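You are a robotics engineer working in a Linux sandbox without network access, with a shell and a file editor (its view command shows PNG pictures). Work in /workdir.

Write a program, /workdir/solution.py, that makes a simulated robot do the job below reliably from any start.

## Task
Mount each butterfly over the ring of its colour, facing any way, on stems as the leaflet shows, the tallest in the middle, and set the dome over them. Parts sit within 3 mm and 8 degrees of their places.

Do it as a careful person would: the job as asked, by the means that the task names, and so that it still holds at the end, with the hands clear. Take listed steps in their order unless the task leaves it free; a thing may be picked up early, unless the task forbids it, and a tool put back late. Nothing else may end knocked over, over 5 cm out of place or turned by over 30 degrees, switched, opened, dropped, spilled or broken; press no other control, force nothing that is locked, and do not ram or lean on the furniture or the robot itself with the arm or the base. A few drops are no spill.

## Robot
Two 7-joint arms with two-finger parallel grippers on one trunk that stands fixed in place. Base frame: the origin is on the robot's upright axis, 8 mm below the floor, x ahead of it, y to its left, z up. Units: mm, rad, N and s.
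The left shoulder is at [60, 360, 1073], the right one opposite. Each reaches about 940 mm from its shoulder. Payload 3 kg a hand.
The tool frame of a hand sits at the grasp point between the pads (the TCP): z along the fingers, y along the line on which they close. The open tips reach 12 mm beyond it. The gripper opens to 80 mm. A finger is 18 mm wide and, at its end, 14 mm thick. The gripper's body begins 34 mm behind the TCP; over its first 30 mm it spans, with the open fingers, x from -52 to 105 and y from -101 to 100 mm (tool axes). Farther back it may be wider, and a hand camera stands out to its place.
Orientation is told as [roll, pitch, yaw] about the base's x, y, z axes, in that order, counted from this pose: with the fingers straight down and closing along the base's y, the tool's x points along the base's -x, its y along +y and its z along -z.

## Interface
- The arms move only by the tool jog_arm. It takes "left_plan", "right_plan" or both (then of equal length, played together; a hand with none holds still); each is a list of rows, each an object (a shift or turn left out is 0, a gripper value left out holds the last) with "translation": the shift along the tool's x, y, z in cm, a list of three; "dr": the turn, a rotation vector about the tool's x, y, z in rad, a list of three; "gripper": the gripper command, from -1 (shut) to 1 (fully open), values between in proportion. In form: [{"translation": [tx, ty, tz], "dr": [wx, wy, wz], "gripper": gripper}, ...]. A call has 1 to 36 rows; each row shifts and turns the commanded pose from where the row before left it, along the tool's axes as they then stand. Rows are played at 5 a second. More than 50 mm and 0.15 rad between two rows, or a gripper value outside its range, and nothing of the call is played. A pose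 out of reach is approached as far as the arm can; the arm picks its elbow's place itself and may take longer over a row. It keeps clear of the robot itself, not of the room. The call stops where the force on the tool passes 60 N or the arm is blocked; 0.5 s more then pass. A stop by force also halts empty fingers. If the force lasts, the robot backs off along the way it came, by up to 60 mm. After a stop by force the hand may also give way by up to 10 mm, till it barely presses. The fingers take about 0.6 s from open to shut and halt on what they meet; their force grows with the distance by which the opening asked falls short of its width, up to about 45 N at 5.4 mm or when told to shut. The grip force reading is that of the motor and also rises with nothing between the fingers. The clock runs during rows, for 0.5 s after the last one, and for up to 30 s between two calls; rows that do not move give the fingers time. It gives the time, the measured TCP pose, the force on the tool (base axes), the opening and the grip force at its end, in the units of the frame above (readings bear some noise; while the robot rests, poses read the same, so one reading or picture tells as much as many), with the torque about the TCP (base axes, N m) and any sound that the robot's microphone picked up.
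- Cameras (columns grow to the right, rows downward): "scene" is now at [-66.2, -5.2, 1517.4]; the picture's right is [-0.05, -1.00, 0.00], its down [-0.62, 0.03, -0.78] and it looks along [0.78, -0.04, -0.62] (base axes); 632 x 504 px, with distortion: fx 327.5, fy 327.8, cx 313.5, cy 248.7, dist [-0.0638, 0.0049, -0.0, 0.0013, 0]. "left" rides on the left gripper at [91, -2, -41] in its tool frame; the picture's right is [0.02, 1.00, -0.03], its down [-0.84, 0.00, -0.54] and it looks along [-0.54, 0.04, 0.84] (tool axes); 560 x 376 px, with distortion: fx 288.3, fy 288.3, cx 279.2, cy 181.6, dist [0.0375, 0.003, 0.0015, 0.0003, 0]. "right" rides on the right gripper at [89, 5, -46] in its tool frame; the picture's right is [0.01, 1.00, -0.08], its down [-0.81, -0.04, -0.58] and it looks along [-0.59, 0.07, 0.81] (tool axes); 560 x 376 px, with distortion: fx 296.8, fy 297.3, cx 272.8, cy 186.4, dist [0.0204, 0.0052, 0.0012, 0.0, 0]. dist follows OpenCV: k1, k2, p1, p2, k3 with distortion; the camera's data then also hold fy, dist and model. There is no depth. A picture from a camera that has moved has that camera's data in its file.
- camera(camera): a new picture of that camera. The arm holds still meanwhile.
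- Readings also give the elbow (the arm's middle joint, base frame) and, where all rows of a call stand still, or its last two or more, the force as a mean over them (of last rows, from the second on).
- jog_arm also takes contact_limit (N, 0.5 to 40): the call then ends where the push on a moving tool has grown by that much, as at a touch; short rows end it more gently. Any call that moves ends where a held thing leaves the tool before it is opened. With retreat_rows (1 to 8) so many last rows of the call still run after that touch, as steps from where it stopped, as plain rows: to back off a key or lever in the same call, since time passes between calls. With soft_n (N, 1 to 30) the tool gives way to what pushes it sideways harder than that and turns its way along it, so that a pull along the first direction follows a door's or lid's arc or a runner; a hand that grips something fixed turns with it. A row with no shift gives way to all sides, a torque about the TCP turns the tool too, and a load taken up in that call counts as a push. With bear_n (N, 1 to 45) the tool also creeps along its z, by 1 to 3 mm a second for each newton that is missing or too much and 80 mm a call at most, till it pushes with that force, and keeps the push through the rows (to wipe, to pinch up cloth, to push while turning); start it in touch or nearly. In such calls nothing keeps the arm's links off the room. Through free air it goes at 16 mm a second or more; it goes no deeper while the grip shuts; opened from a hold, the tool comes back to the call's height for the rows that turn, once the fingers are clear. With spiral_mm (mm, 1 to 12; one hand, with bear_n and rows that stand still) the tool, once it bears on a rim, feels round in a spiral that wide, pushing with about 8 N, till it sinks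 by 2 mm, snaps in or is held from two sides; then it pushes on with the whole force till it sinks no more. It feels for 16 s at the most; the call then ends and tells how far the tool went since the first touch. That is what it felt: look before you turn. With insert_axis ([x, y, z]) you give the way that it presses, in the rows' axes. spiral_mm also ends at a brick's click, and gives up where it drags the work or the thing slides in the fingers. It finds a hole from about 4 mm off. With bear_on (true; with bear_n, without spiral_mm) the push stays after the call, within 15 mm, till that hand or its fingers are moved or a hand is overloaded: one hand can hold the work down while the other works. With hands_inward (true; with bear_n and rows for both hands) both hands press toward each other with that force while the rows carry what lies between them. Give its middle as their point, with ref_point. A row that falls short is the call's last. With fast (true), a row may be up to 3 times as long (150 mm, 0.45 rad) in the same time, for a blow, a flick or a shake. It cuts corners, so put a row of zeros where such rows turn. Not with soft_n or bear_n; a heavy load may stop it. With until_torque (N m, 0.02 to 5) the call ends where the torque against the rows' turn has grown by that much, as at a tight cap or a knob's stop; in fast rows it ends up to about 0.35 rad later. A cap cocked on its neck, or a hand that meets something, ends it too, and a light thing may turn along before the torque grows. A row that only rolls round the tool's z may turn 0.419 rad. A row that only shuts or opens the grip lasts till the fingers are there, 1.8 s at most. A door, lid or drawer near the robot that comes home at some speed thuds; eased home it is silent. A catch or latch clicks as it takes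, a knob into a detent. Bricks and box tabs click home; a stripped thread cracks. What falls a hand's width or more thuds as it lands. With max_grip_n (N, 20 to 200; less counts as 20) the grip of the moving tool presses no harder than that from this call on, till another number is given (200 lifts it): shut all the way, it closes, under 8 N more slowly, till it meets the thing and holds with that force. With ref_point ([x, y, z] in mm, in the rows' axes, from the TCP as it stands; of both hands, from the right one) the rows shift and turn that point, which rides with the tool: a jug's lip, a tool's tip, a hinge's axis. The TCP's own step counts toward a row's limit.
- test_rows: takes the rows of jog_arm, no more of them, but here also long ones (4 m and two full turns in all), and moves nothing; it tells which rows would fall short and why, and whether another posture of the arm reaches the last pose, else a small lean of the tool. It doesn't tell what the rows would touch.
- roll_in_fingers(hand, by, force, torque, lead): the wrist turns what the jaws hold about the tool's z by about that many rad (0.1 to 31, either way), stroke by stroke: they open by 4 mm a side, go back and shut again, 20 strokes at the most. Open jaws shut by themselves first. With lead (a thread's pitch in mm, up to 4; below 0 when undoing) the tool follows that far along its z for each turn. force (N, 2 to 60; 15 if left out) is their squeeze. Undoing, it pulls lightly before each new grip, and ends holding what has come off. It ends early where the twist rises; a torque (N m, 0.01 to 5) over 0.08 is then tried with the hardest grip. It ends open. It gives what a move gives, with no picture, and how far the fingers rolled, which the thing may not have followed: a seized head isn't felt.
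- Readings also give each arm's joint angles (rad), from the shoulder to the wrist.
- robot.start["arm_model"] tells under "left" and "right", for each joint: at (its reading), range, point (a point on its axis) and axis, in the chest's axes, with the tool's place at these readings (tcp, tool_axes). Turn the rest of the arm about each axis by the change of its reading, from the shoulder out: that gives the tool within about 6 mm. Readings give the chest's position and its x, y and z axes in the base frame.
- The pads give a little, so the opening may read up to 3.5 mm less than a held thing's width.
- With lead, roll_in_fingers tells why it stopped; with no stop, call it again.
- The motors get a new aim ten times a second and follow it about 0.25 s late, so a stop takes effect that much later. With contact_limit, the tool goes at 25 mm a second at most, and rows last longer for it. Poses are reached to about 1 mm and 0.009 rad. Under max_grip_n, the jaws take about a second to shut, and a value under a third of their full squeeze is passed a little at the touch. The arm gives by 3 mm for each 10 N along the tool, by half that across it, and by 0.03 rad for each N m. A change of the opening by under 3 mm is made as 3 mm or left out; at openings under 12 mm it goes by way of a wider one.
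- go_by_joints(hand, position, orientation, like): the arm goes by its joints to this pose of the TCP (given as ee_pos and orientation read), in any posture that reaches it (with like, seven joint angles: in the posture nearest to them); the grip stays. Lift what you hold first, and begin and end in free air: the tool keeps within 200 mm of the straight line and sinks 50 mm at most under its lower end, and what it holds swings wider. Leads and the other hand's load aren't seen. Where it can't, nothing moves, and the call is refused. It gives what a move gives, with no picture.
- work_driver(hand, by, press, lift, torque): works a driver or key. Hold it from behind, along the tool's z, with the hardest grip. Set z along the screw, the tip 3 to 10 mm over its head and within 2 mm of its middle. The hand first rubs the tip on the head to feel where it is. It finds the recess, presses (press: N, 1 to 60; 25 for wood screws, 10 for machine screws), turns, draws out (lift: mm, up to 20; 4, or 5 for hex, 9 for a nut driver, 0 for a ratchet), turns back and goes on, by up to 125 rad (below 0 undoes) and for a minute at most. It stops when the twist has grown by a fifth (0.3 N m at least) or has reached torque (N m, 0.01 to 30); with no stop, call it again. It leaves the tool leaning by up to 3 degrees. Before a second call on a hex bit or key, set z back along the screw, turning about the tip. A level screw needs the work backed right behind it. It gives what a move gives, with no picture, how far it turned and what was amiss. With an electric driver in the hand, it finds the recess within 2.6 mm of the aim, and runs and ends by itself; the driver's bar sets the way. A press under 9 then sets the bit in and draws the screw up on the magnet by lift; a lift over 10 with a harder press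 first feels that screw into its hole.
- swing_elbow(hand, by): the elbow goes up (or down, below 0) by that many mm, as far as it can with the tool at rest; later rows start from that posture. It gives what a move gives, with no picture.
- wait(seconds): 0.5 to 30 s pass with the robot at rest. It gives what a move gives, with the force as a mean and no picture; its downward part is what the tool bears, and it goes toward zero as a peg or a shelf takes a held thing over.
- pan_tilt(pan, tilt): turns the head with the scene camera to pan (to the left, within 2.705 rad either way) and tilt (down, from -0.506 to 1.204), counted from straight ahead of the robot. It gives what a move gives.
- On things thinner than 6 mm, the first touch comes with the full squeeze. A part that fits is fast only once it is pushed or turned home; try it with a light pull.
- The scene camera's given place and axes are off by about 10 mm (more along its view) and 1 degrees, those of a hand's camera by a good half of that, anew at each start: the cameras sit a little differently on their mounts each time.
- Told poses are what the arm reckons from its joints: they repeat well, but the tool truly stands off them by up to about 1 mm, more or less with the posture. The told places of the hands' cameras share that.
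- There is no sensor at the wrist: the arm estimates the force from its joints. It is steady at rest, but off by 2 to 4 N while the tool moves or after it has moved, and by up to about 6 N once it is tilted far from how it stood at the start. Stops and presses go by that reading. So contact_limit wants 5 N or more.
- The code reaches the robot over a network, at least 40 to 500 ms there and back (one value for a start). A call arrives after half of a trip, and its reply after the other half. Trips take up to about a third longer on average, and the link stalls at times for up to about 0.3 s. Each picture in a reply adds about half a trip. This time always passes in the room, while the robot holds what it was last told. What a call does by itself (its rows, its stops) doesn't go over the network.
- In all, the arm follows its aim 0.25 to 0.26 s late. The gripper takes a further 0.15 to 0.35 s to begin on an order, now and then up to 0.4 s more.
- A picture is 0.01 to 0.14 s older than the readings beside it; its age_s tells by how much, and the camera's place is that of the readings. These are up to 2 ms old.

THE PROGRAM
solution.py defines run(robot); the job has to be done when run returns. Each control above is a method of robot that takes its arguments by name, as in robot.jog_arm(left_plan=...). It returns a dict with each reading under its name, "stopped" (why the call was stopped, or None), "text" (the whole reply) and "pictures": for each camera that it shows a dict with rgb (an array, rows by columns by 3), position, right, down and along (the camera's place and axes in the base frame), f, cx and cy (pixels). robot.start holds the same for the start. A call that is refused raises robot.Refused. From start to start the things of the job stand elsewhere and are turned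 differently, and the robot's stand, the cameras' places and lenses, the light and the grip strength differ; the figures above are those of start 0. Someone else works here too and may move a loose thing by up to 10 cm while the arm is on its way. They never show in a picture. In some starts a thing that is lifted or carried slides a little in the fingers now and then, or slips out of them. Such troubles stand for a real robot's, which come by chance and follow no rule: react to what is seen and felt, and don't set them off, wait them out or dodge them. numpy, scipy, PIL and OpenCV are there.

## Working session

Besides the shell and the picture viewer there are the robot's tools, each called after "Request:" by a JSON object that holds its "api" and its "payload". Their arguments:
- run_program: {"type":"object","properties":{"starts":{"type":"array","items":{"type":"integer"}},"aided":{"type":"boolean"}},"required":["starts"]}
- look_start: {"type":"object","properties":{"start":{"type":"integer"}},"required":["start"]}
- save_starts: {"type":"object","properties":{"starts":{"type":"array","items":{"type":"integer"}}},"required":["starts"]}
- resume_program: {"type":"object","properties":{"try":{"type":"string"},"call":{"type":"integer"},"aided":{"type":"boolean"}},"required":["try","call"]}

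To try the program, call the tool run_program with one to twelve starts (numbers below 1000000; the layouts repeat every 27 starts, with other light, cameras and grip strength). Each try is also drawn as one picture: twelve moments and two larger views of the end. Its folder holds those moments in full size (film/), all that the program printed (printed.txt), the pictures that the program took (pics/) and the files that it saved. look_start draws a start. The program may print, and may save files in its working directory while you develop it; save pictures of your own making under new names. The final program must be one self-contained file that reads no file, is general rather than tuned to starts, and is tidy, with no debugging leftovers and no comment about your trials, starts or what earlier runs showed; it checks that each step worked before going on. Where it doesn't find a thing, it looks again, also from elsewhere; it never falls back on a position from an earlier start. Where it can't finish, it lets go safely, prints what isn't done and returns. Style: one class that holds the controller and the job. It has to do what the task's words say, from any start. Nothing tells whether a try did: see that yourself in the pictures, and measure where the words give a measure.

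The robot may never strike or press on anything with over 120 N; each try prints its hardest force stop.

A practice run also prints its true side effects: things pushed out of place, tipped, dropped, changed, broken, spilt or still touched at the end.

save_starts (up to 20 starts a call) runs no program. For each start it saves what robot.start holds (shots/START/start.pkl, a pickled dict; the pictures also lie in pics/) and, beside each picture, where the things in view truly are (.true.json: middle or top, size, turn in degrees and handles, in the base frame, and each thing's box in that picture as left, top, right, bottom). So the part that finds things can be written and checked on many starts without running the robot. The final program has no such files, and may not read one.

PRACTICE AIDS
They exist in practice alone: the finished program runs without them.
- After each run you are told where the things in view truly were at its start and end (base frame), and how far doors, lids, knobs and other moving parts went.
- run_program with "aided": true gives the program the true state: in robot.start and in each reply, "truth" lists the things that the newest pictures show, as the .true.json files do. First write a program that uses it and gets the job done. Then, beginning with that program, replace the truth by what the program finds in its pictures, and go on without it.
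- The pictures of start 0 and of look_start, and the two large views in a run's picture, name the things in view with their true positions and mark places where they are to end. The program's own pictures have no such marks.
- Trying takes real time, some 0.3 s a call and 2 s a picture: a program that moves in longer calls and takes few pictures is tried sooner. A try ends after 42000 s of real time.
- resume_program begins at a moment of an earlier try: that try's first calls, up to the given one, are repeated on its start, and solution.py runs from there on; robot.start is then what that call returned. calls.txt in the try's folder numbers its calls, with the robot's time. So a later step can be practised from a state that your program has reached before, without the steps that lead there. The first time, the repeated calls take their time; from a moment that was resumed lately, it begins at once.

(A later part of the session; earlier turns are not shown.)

View /workdir/pics/a.png

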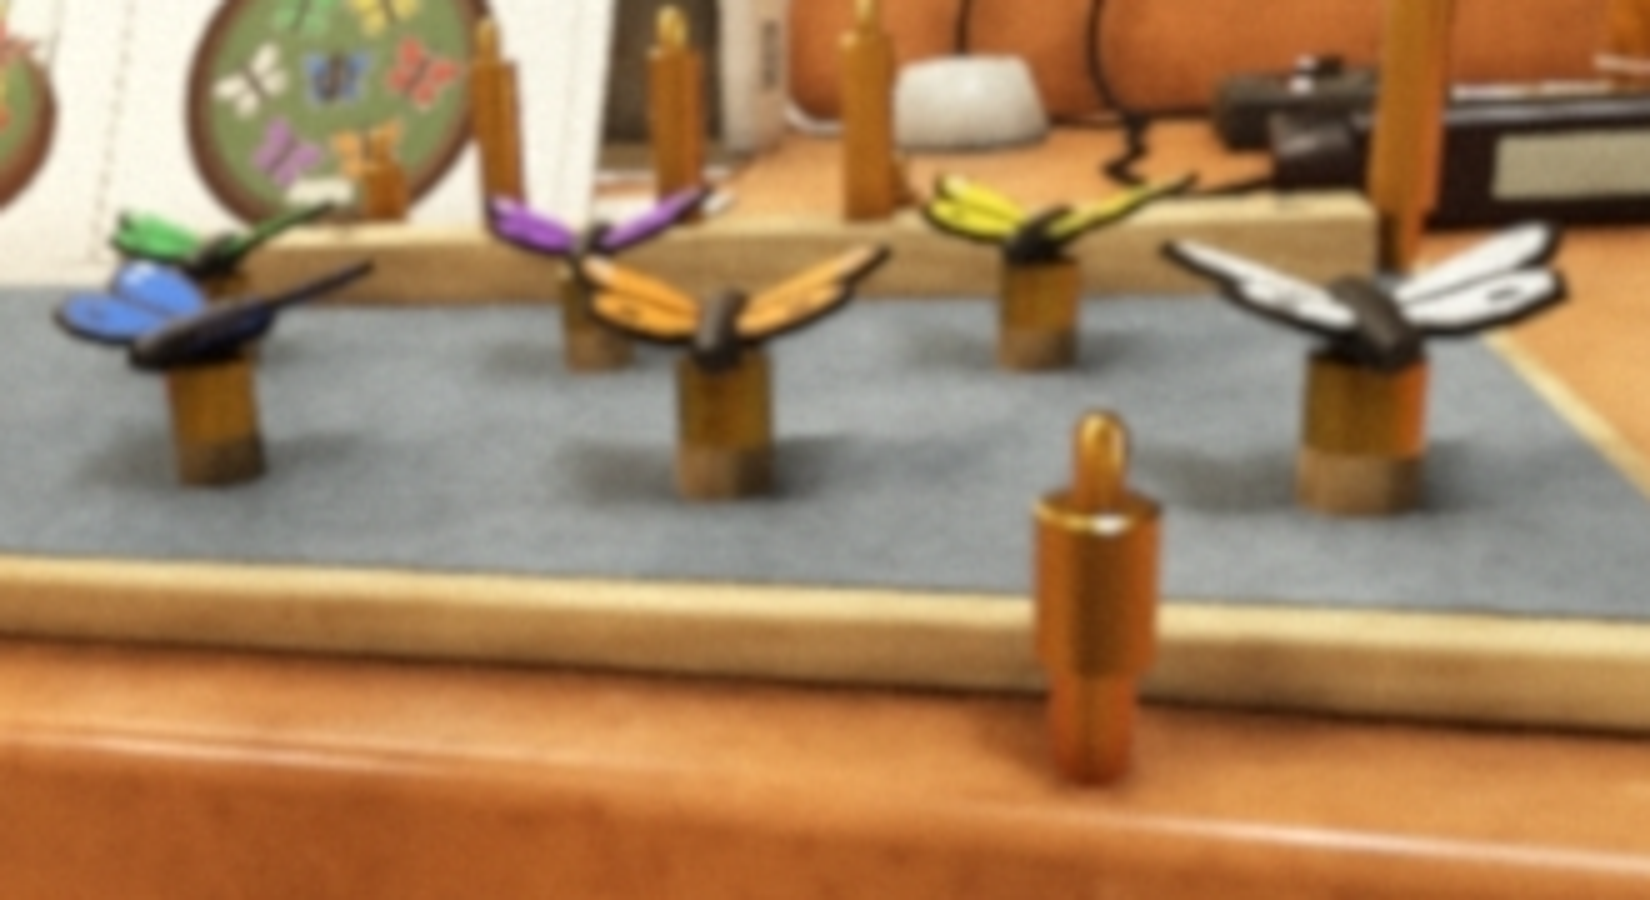

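```bash
cd /workdir; cat > dev/base.py <<'E'
import numpy as np, cv2, pickle, os, time
from scipy.spatial.transform import Rotation as Rot
R0=np.diag([-1.,1.,-1.])
SH={'left':np.array([60,360,1073.]),'right':np.array([60,-360,1073.])}
def Rz(a): return Rot.from_rotvec([0,0,a]).as_matrix()
def Ry(a): return Rot.from_rotvec([0,a,0]).as_matrix()
def tool(yaw,tilt):
    "tilt>0 raises the camera"
    return Rz(yaw)@Ry(tilt)@R0
class Base:
    def __init__(s,robot):
        s.r=robot; s.last=robot.start; s.n=0; s.log=[]; s.v=True
    def pose(s,h):
        return np.array(s.last[h+'_ee_pos'],float), Rot.from_euler('xyz',s.last[h+'_orientation']).as_matrix()@R0
    def split(s,h,p,R):
        z=-R[:,2]; ax=np.cross([0,0,1],z); n=np.linalg.norm(ax)
        lean=ax/n*np.arctan2(n,z[2]) if n>1e-9 else np.zeros(3)
        M=Rot.from_rotvec(-lean).as_matrix()@R@R0
        yaw=np.arctan2(M[1,0],M[0,0]); d=p-SH[h]
        mid=np.arctan2(d[1],d[0])+(np.pi/4 if h=='right' else -np.pi/4)
        return np.r_[lean[:2],mid+(yaw-mid+np.pi)%(2*np.pi)-np.pi]
    def rows(s,h,p,R,p1,R1,step=45,ang=0.14,grip=None):
        a,b=s.split(h,p,R),s.split(h,p1,R1)
        n=max(1,int(np.ceil(max(np.linalg.norm(p1-p)/step,(np.linalg.norm((b-a)[:2])+abs(b[2]-a[2]))/ang))))
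        out=[]
        for i in range(n):
            c=a+(b-a)*(i+1)/n
            Rn=Rot.from_rotvec([c[0],c[1],0]).as_matrix()@Rz(c[2])@R0
            row={'translation':(R.T@(p1-p)/n/10).tolist(),'dr':Rot.from_matrix(R.T@Rn).as_rotvec().tolist()}
            if grip is not None: row['gripper']=grip/40-1
            out.append(row);R=Rn
        return out
    def move(s,h,p1,R1=None,step=45,grip=None,still=0,**k):
        p,R=s.pose(h); p1=np.array(p1,float)
        if R1 is None: R1=R
        rows=s.rows(h,p,R,p1,R1,step,grip=grip)+[{}]*still
        for i in range(0,len(rows),36):
            s.last=s.r.jog_arm(**{h+'_plan':rows[i:i+36]},**k)
            if s.last['stopped']: break
        p,R=s.pose(h)
        if s.v: print(h[0],p1.round(1),'err',(p-p1).round(1),np.round(Rot.from_matrix(R@R1.T).as_rotvec()*1000).astype(int),s.last['stopped'],'q',np.round(s.last[h+'_joint angles'],1).tolist(),'F',s.last[h+'_wrist_force'],'t',s.last['clock'])
    def grip(s,h,w,**k):
        s.last=s.r.jog_arm(**{h+'_plan':[{'gripper':w/40-1}]},**k)
        print('grip',w,s.last[h+'_width'],s.last[h+'_finger_force'],s.last[h+'_ee_pos'],s.last[h+'_wrist_force'],s.last['stopped'],s.last['clock'])
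    def pic(s,c,tag=''):
        r=s.r.camera(camera=c); s.rep=r
        d=dict(r['pictures'][c]); d['cam']=c; d['tag']=tag; d['read']={k:v for k,v in s.last.items() if k not in('pictures','text','arm_model')}; d['truth']=r.get('truth')
        s.log.append(d); pickle.dump(s.log,open('log.pkl','wb'))
        return d
    def look(s,h,target,yaw,tilt,dist,tag='',off=(0,0)):
        R=tool(yaw,tilt); c=np.array([90,0,-43.]); a=np.array([-0.56,0,0.83])
        p=np.array(target,float)-R@(c+a*dist+off[0]*np.array([0,1,0])+off[1]*np.array([-.83,0,-.56]))
        s.move(h,p,R,still=1); return s.pic(h,tag)
E
cat > solution.py <<'E'
import sys; sys.path.insert(0,'/workdir/dev')
from base import *
def run(robot):
    b=Base(robot)
    b.move('right',[450,-450,1150],tool(0,0))
    P=[658,165,864]
    for yaw,tilt,d,off in [(0,0,220,(0,0)),(0,0.4,200,(50,0)),(1.2,0.3,200,(-40,20)),(0,0.2,260,(-80,-40)),(-1.5,0.3,230,(0,30)),(-1.6,0.1,260,(60,-20)),(-3,0.3,200,(0,0)),(-3.3,0.55,160,(0,0)),(-3.3,0.55,200,(60,40)),(-3.3,0.55,200,(-60,-40)),(-3.3,0.55,300,(0,0)),(-3.3,0.55,115,(0,0))]:
        b.look('left',P,yaw,tilt,d,'plinth',off)
    b.move('left',[560,200,1100],tool(-3,0.3))
    D=[662,421,960]
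    for yaw,tilt,d in [(-3,0.55,200),(-3,0.2,200),(-1.5,0,200),(0,0,200),(0,-0.6,200)]:
        b.look('left',D,yaw,tilt,d,'dome')
    b.move('left',[500,250,1100],tool(-0.5,0))
    b.move('left',[500,60,1100],tool(-1.57,-0.9))
    b.move('right',[500,-140,1030],tool(0,0))
    b.pic('left','hand')
    b.move('right',[500,-100,1030],tool(1.57,0),grip=20)
    b.pic('left','hand')
    b.move('right',[500,-140,1030],tool(3.14,0))
    b.pic('left','hand')
    b.move('left',[450,560,1150],tool(0,0))
    for w in (80,50,30,12,0):
        b.grip('right',w); b.pic('right','fingers')
    b.grip('right',80)
    B=[591,-139,862]
    for yaw,tilt,d in [(3.14,0.55,130),(3.14,0.55,200),(3.14,0.1,130),(1.57,0.5,130),(1.57,0,130),(1.57,-0.3,150),(0,0.3,130),(0,0,130),(0,-0.4,150),(-1.4,0,130)]:
        b.look('right',B,yaw,tilt,d,'fly')
    b.move('right',[650,-140,1000],tool(-1,0))
    S=[745,-120,875]
    for yaw,tilt,d in [(-1.2,0,170),(0,0,170),(0,-0.3,190),(0,0.3,170),(0.8,0,170),(1.57,0,170),(1.57,-0.2,190)]:
        b.look('right',S,yaw,tilt,d,'stem')
    p,R=b.pose('right'); p=np.array([700,-150,980.]); R=tool(1,0.2)
    b.move('right',p,R)
    for i in range(3): b.move('right',p,R)
    for i in range(5): b.move('right',p+[0.3*i,0,0],R)
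    for i in range(5): b.move('right',p+[0,0,-10*i],R,step=4)
E
```

```text
(no output)
```

Request:
{"api": "run_program", "payload": {"starts": [21], "aided": true}}

```text
start 21: the program ran to its end; ended at 136 s after 105 calls; force stops 0; side effects: none; picture: runs/007_start21/film.png
truly, at the start (base frame, mm): tall brass stem middle [744.0, -243.0, 882.0], turned 173.0 degrees; enamel butterfly middle [590.0, -60.0, 860.0], turned -95.0 degrees; medium brass stem middle [737.0, -56.0, 873.0], turned 11.0 degrees; enamel butterfly middle [590.0, 17.0, 860.0], turned -98.0 degrees; short brass stem middle [535.0, -186.0, 848.0], turned -91.0 degrees; enamel butterfly middle [664.0, -177.0, 860.0], turned -104.0 degrees; medium brass stem middle [737.0, -98.0, 873.0], turned 133.0 degrees; enamel butterfly middle [663.0, -21.0, 860.0], turned -77.0 degrees; short brass stem middle [766.0, -13.0, 859.0], turned 31.0 degrees; enamel butterfly middle [591.0, -216.0, 860.0], turned -87.0 degrees; medium brass stem middle [737.0, -140.0, 873.0], turned 103.0 degrees; enamel butterfly middle [664.0, -99.0, 860.0], turned -81.0 degrees; short brass stem middle [773.0, -142.0, 848.0], turned -11.0 degrees; enamel butterfly middle [591.0, -139.0, 860.0], turned -83.0 degrees; display dome middle [662.0, 421.0, 912.0], turned -174.0 degrees; butterfly plinth middle [658.0, 165.0, 852.0], turned -90.0 degrees
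truly, at the end (base frame, mm): tall brass stem middle [744.0, -243.0, 882.0], turned 173.0 degrees; enamel butterfly middle [590.0, -60.0, 860.0], turned -95.0 degrees; medium brass stem middle [737.0, -56.0, 873.0], turned 11.0 degrees; enamel butterfly middle [590.0, 17.0, 860.0], turned -98.0 degrees; short brass stem middle [535.0, -186.0, 848.0], turned -91.0 degrees; enamel butterfly middle [664.0, -177.0, 860.0], turned -104.0 degrees; medium brass stem middle [737.0, -98.0, 873.0], turned 133.0 degrees; enamel butterfly middle [663.0, -21.0, 860.0], turned -77.0 degrees; enamel butterfly middle [591.0, -216.0, 860.0], turned -87.0 degrees; medium brass stem middle [737.0, -140.0, 873.0], turned 103.0 degrees; enamel butterfly middle [664.0, -99.0, 860.0], turned -81.0 degrees; short brass stem middle [773.0, -142.0, 848.0], turned -11.0 degrees; enamel butterfly middle [591.0, -139.0, 860.0], turned -83.0 degrees; display dome middle [662.0, 421.0, 912.0], turned -174.0 degrees; curling wand switch middle [863.0, -262.0, 874.0], turned to -0.0 degrees (shut 0.0, open 50.0); roller drawer middle [673.0, -190.0, 708.0], slid to 0.0 (shut 0.0, open 240.0)
truly, parts that move: roller drawer slides from 0 (shut) to 240 (open) mm: 0 at the start, 0 to 0 on the way, 0 at the end; curling wand switch turns from 0 (shut) to 50 (open) degrees: -0 at the start, -0 to -0 on the way, -0 at the end
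0.5] [ 2 -2 -5] None q [0.5, 0.6, -0.2, 1.4, 0.1, 1.1, 0.3] F [0.1, 0.8, -0.5] t 109.4
r [ 695.4 -120.   979.7] err [-0.1  0.3  0.1] [ 0  2 -2] None q [0.6, 0.4, -0.2, 1.9, -0.0, 0.6, 0.4] F [1.9, -0.8, 0.0] t 111.2
r [ 769.  -120.   970.3] err [-4.9 -0.6  0.8] [ -3 -42   6] None q [0.3, 1.2, -0.1, 0.5, 0.2, 1.8, 0.3] F [-0.5, 1.2, 0.4] t 113.3
r [ 741.4 -123.7  973.1] err [-0.3  0.5  0.2] [-1  4 -2] None q [0.4, 0.6, -0.0, 1.4, 0.0, 1.1, -0.5] F [1.9, 0.5, -0.1] t 116.1
r [ 745.  -125.2  973.1] err [-0.2 -0.  -0.3] [ 5 -5  1] None q [0.3, 0.6, 0.1, 1.4, -0.1, 1.1, -1.2] F [0.9, 1.6, 0.9] t 118.5
r [ 745.  -158.9  984.2] err [ 0.2 -0.2  0.7] [-1 -1 -3] None q [0.1, 0.6, 0.2, 1.5, 0.1, 1.0, -1.4] F [0.2, 0.5, 0.5] t 120.2
r [ 700. -150.  980.] err [-0.3 -0.2 -0.3] [-1  4  1] None q [0.4, 0.6, -0.0, 1.5, -0.1, 1.3, -0.6] F [1.5, 0.0, 0.1] t 122.6
r [ 700. -150.  980.] err [ 0.3  0.1 -0.3] [ 0  5 -1] None q [0.4, 0.6, -0.0, 1.5, -0.1, 1.3, -0.6] F [0.8, 1.2, -0.3] t 123.6
r [ 700. -150.  980.] err [0.1 0.1 0.5] [ 1 -4 -1] None q [0.4, 0.6, -0.0, 1.5, -0.1, 1.3, -0.6] F [1.2, 0.0, -0.6] t 124.5
r [ 700. -150.  980.] err [-0.1  0.  -0.4] [ 1 -4 -1] None q [0.4, 0.6, -0.0, 1.5, -0.1, 1.3, -0.6] F [0.6, -0.3, 0.5] t 125.3
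r [ 700. -150.  980.] err [-0.1 -0.1  0.2] [ 0  4 -1] None q [0.4, 0.6, -0.0, 1.5, -0.1, 1.3, -0.6] F [0.9, 0.3, -0.5] t 126.2
r [ 700.3 -150.   980. ] err [-0.3 -0.1  0.4] [ 0  4 -1] None q [0.4, 0.6, -0.0, 1.5, -0.1, 1.3, -0.6] F [0.9, 0.2, -0.4] t 127.1
r [ 700.6 -150.   980. ] err [ 0.5  0.1 -0.5] [ 0 -5 -1] None q [0.4, 0.6, -0.0, 1.5, -0.1, 1.3, -0.6] F [1.6, 0.8, 0.5] t 128.1
r [ 700.9 -150.   980. ] err [-0.2  0.   0. ] [-1  3  7] None q [0.4, 0.6, -0.0, 1.5, -0.1, 1.3, -0.6] F [0.0, 0.0, -0.9] t 128.9
r [ 701.2 -150.   980. ] err [0.1 0.1 0.7] [ 0  2 -3] None q [0.4, 0.6, -0.0, 1.5, -0.1, 1.3, -0.6] F [0.5, 0.1, 0.5] t 129.8
r [ 700. -150.  980.] err [ 0.3  0.1 -0.5] [ 0  2 -3] None q [0.4, 0.6, -0.0, 1.5, -0.1, 1.3, -0.6] F [0.4, 0.6, 0.9] t 130.7
r [ 700. -150.  970.] err [-0.6 -0.2 -0.3] [ 1 -6  6] None q [0.4, 0.6, -0.0, 1.5, -0.1, 1.2, -0.6] F [0.2, 1.0, 1.5] t 132.0
r [ 700. -150.  960.] err [0.1 0.2 0.3] [ 0  2 -3] None q [0.4, 0.6, -0.0, 1.5, -0.1, 1.2, -0.6] F [0.3, 0.4, 0.6] t 133.3
r [ 700. -150.  950.] err [0.  0.4 0.1] [ 0  2 -3] None q [0.4, 0.6, -0.0, 1.5, -0.1, 1.2, -0.6] F [1.4, 1.1, 0.4] t 134.6
r [ 700. -150.  940.] err [ 0.6 -0.6  0.3] [0 2 5] None q [0.4, 0.6, -0.0, 1.5, -0.1, 1.2, -0.6] F [0.6, -0.6, -0.1] t 135.8
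```

```bash
cd /workdir; cat > dev/show.py <<'E'
import sys,pickle
from PIL import Image, ImageDraw
# show.py run tag cols scale [first last]
run,tag,cols,sc=sys.argv[1],sys.argv[2],int(sys.argv[3]),float(sys.argv[4])
L=pickle.load(open(f'runs/{run}/log.pkl','rb'))
L=[(i,d) for i,d in enumerate(L) if d['tag'] in tag.split(',') or tag=='all']
if len(sys.argv)>5: L=L[int(sys.argv[5]):int(sys.argv[6])]
ims=[Image.fromarray(d['rgb']) for i,d in L]
ims=[i.resize((int(i.width*sc),int(i.height*sc)),Image.LANCZOS) for i in ims]
w=max(i.width for i in ims);h=max(i.height for i in ims)
W=Image.new('RGB',(w*cols,h*((len(ims)+cols-1)//cols)))
for k,i in enumerate(ims):
    ImageDraw.Draw(i).text((3,3),f"{L[k][0]} {L[k][1]['tag']}",fill=(0,255,255))
    W.paste(i,((k%cols)*w,(k//cols)*h))
W.save('pics/a.png')
E
python3 dev/show.py 007_start21 plinth 4 0.75; cp pics/a.png pics/b.png;  python3 dev/show.py 007_start21 hand,fingers,dome 3 1 3 12; python3 -c "
import pickle
L=pickle.load(open('runs/007_start21/log.pkl','rb'))
print(L[3]['truth'][:2])"
```

```text
[{'name': 'tall brass stem', 'centre': [744.0, -243.0, 882.0], 'size': [11.0, 11.0, 83.0], 'yaw': 173.0, 'tilt': 0, 'foot_top_z': [841.0, 923.0]}, {'name': 'enamel butterfly', 'centre': [590.0, -60.0, 860.0], 'size': [45.0, 32.0, 23.0], 'yaw': -95.0, 'tilt': 0, 'foot_top_z': [848.0, 872.0]}]
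```

View /workdir/pics/a.png

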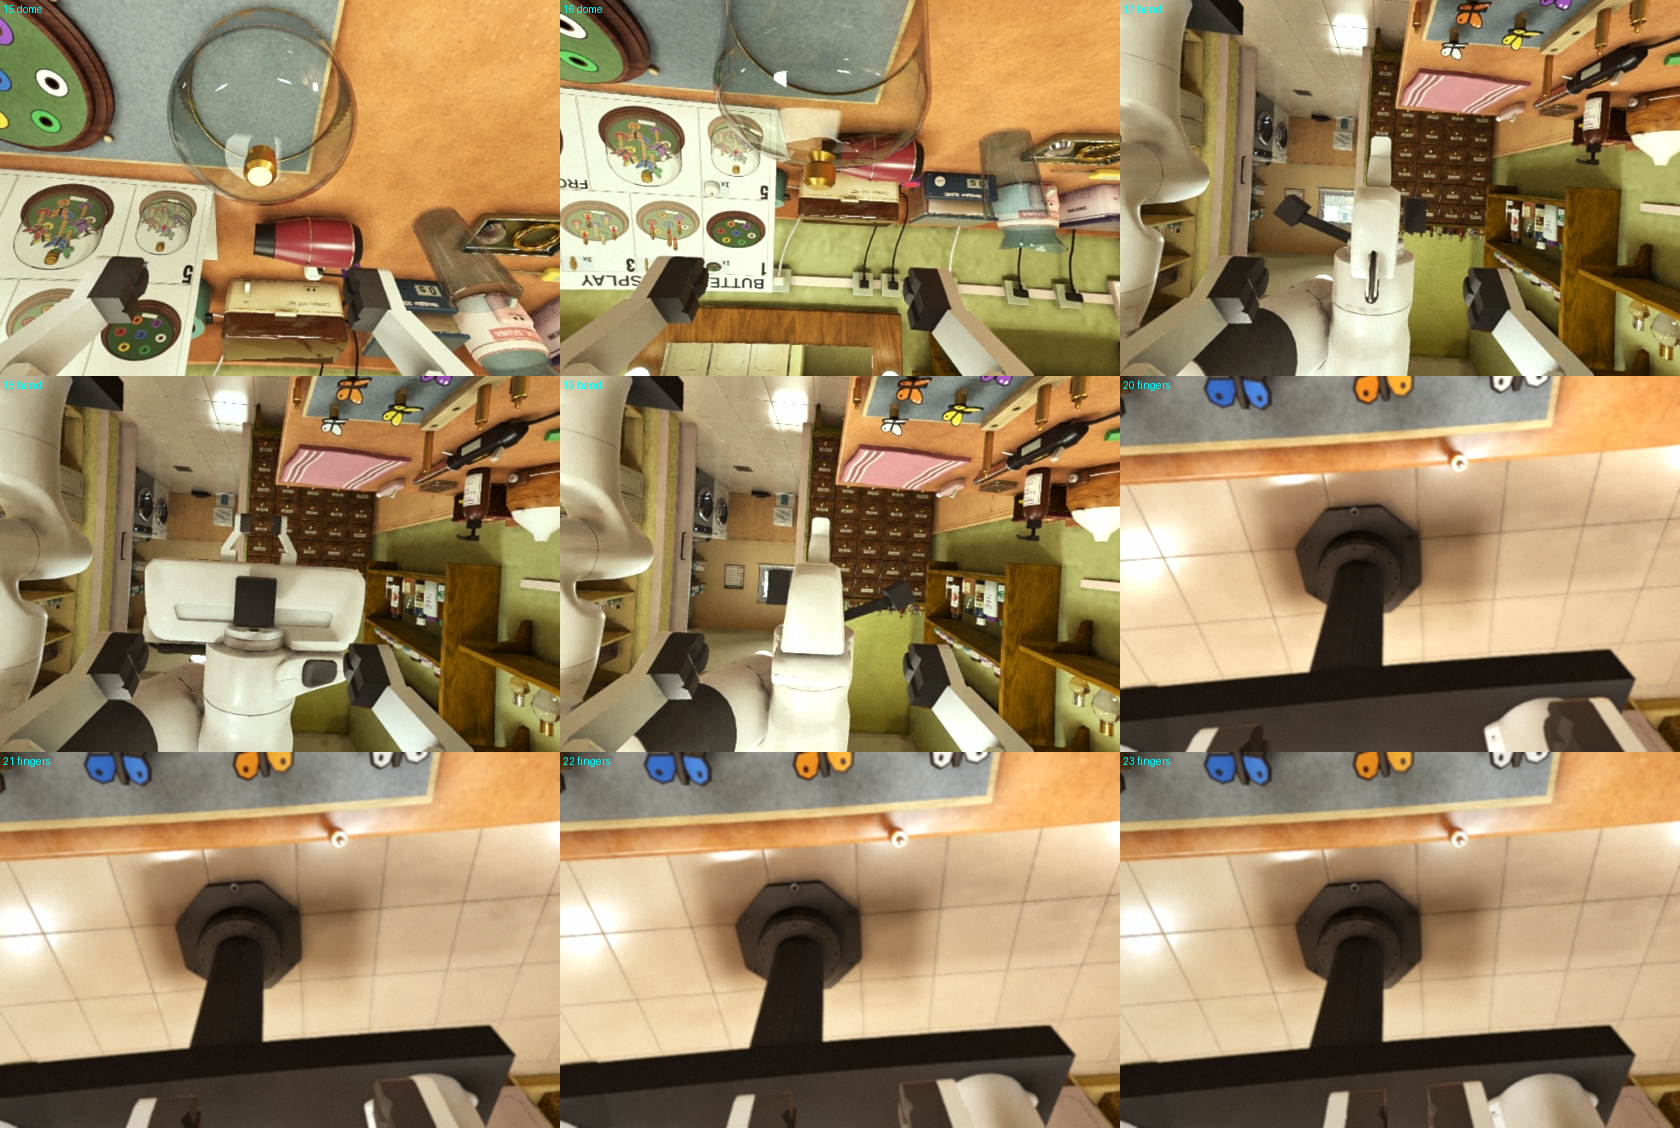

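View /workdir/pics/b.png

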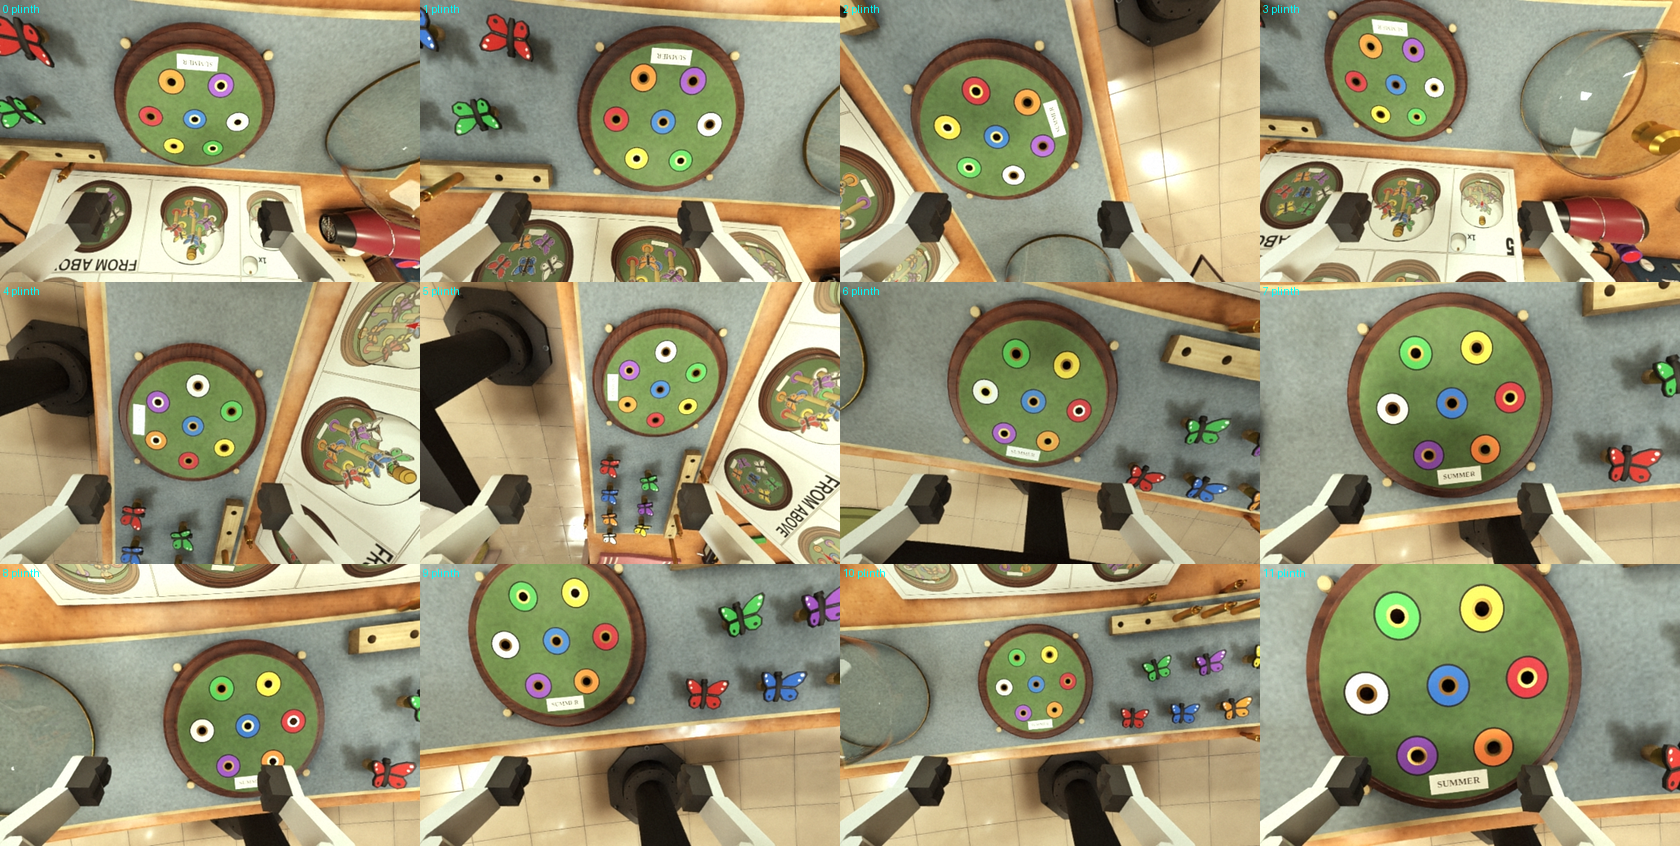

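```bash
cd /workdir; cat > dev/cam.py <<'E'
import numpy as np, cv2, pickle
from scipy.spatial.transform import Rotation as Rot
from PIL import Image
R0=np.diag([-1.,1.,-1.])
def toolpose(rd,h): return np.array(rd[h+'_ee_pos'],float), Rot.from_euler('xyz',rd[h+'_orientation']).as_matrix()@R0
class V:
    def __init__(s,d,corr=None):
        s.d=d; s.rgb=d['rgb']; s.p0=np.array(d['position'],float)
        M=np.array([d['right'],d['down'],d['along']]).T; u,_,v=np.linalg.svd(M); s.R0=u@v
        s.K=np.array([[d['f'],0,d['cx']],[0,d['fy'],d['cy']],[0,0,1]]); s.dist=np.array(d['dist'],float)
        s.set(np.zeros(6) if corr is None else corr)
    def set(s,c):
        s.p=s.p0+s.R0@c[:3]; s.R=s.R0@Rot.from_rotvec(c[3:6]).as_matrix()
    def proj(s,X):
        q=(np.asarray(X,float)-s.p)@s.R; z=np.maximum(q[...,2],1e-3); x=q[...,0]/z; y=q[...,1]/z
        k1,k2,p1,p2,k3=s.dist; r2=np.minimum(x*x+y*y,2.5); k=1+r2*(k1+r2*k2)
        return np.stack([s.K[0,0]*(x*k+2*p1*x*y+p2*(r2+2*x*x))+s.K[0,2], s.K[1,1]*(y*k+p1*(r2+2*y*y)+2*p2*x*y)+s.K[1,2]],-1)
    def ray(s,uv):
        n=cv2.undistortPoints(np.asarray(uv,float).reshape(-1,1,2),s.K,s.dist).reshape(-1,2)
        d=np.c_[n,np.ones(len(n))]@s.R.T; return d/np.linalg.norm(d,axis=1)[:,None]
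    def onz(s,uv,z):
        d=s.ray(uv); return s.p+d*((z-s.p[2])/d[:,2])[:,None]
    def plane(s,o,a,b,ra,rb,res):
        "picture of the plane o+u*a+v*b, u to right, v up"
        u=np.arange(ra[0],ra[1],res); v=np.arange(rb[1],rb[0],-res)
        X=np.array(o,float)+u[None,:,None]*np.array(a,float)+v[:,None,None]*np.array(b,float)
        m=s.proj(X).astype(np.float32)
        return cv2.remap(s.rgb,m[...,0],m[...,1],cv2.INTER_CUBIC)
def grid(im,ra,rb,res,step):
    im=im.copy(); o=im.copy()
    for u in np.arange(np.ceil(ra[0]/step)*step,ra[1],step):
        x=int(round((u-ra[0])/res)); cv2.line(o,(x,0),(x,im.shape[0]),(0,255,255),1); cv2.putText(im,f'{u:g}',(x+2,12),0,.4,(0,255,255));cv2.putText(o,f'{u:g}',(x+2,12),0,.4,(0,255,255))
    for v in np.arange(np.ceil(rb[0]/step)*step,rb[1],step):
        y=int(round((rb[1]-v)/res)); cv2.line(o,(0,y),(im.shape[1],y),(0,255,255),1); cv2.putText(im,f'{v:g}',(2,y-2),0,.4,(0,255,255));cv2.putText(o,f'{v:g}',(2,y-2),0,.4,(0,255,255))
    return cv2.addWeighted(im,.65,o,.35,0)
def load(run): return pickle.load(open(f'/workdir/runs/{run}/log.pkl','rb'))
def save(im,n='a'): Image.fromarray(np.clip(im,0,255).astype(np.uint8)).save(f'/workdir/pics/{n}.png')
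def tile(ims,cols):
    h=max(i.shape[0] for i in ims); w=max(i.shape[1] for i in ims)
    W=np.zeros((h*((len(ims)+cols-1)//cols),w*cols,3),np.uint8)
    for k,i in enumerate(ims):
        if i.ndim==2: i=np.dstack([i]*3)
        W[(k//cols)*h:(k//cols)*h+i.shape[0],(k%cols)*w:(k%cols)*w+i.shape[1]]=np.clip(i,0,255)
    return W
E
cd dev; python3 -c "
from cam import *
L=load('007_start21')
out=[]
for i,ax in [(17,0),(19,0),(18,1)]:
    v=V(L[i]); p,R=toolpose(L[i]['read'],'right')
    o=p+(R[:,0]*-40 if ax==1 else 0)
    ra,rb=(-130,130),(-30,200)
    out.append(grid(v.plane(o,R[:,ax],-R[:,2],ra,rb,.4),ra,rb,.4,20))
v=V(L[18]); p,R=toolpose(L[18]['read'],'right');ra,rb=(-65,65),(-30,85)
out.append(grid(v.plane(p,R[:,1],-R[:,2],ra,rb,.2),ra,rb,.2,10))
save(tile(out,2))
import glob
for h in ['left','right']:
  A=[]
  for f in glob.glob('../shots/*/start.pkl'):
    d=pickle.load(open(f,'rb')); p,R=toolpose(d,h); v=V(d['pictures'][h])
    A.append(np.r_[R.T@(v.p-p),R.T@v.R[:,2],v.K[0,0],v.proj(p),v.proj(p+R[:,2]*12)])
  A=np.array(A); np.set_printoptions(suppress=True,precision=2,linewidth=150);print(A.min(0),A.mean(0),A.max(0),A.std(0),sep='\n')
"
```

```text
[ 83.11  -4.5  -47.5   -0.63  -0.07   0.78 262.2  228.76 302.21 233.3  270.35]
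[ 88.6    1.78 -44.58  -0.57  -0.     0.82 294.83 276.69 347.35 276.81 309.45]
[ 94.29   7.1  -41.    -0.5    0.06   0.87 335.9  333.49 407.19 329.5  359.98]
[ 3.01  3.66  1.81  0.04  0.04  0.03 20.26 25.26 26.86 23.02 23.07]
[ 82.71  -5.1  -47.5   -0.63  -0.07   0.77 260.9  217.31 311.84 223.8  279.34]
[ 88.     0.87 -44.59  -0.56  -0.01   0.83 306.89 280.34 360.07 280.49 320.11]
[ 93.6    6.6  -41.25  -0.49   0.07   0.87 338.7  320.43 416.35 318.92 367.89]
[ 3.13  3.41  1.83  0.04  0.04  0.03 20.22 25.82 25.51 23.79 21.84]
```

View /workdir/pics/a.png

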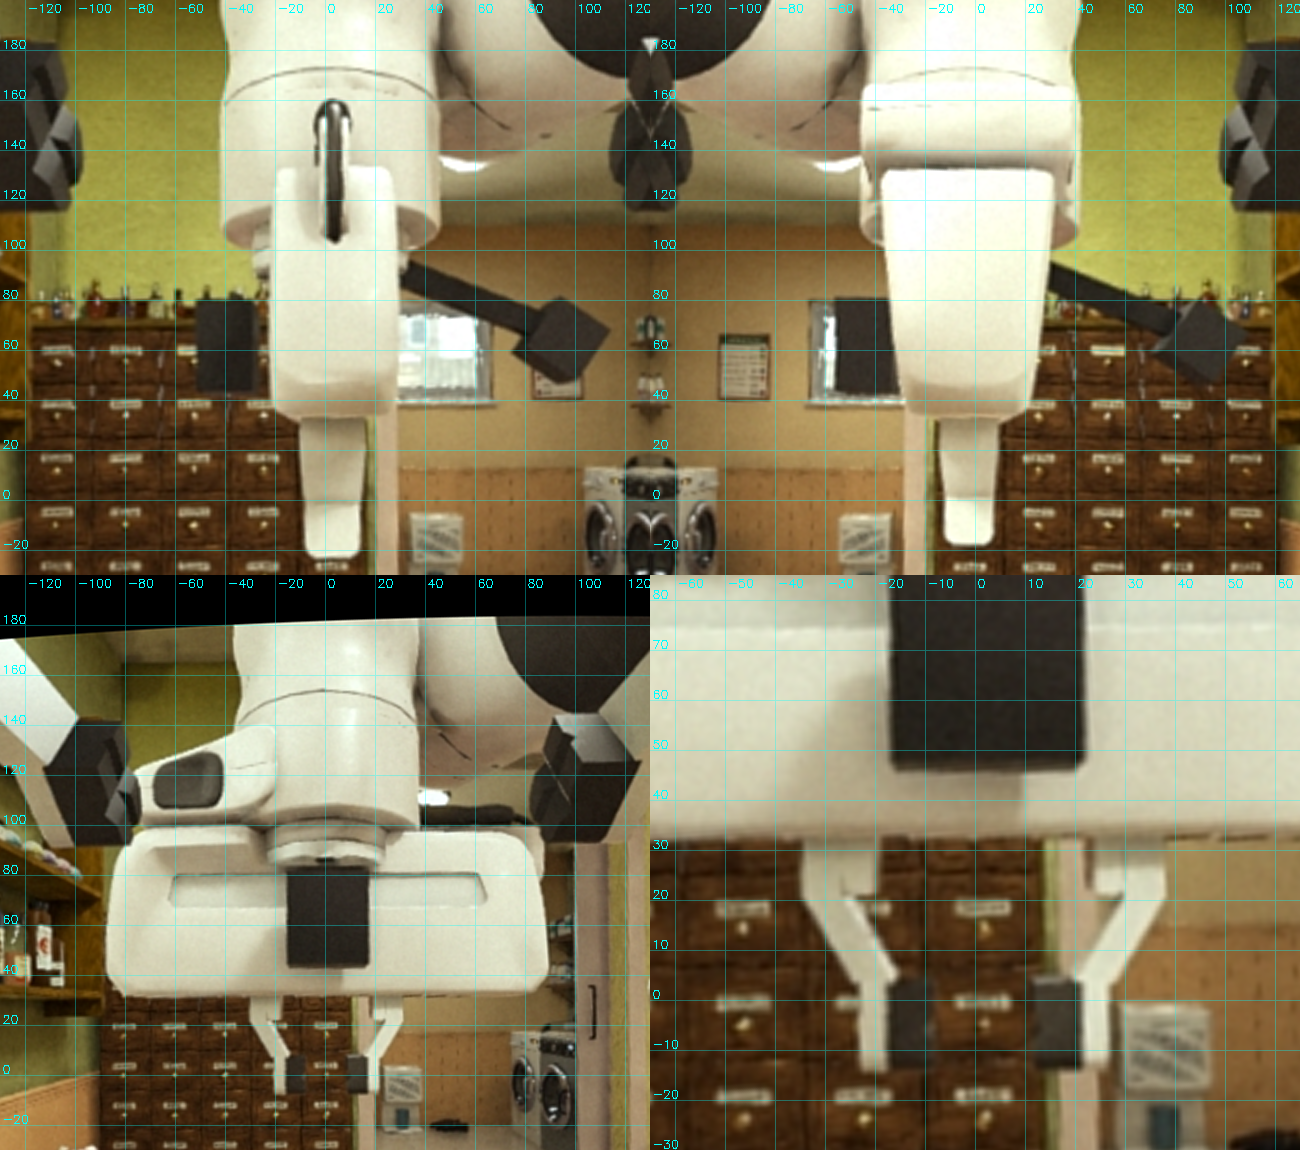

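```bash
cd /workdir; python3 dev/show.py 007_start21 fly,stem 3 1 3 15
```

```text
(no output)
```

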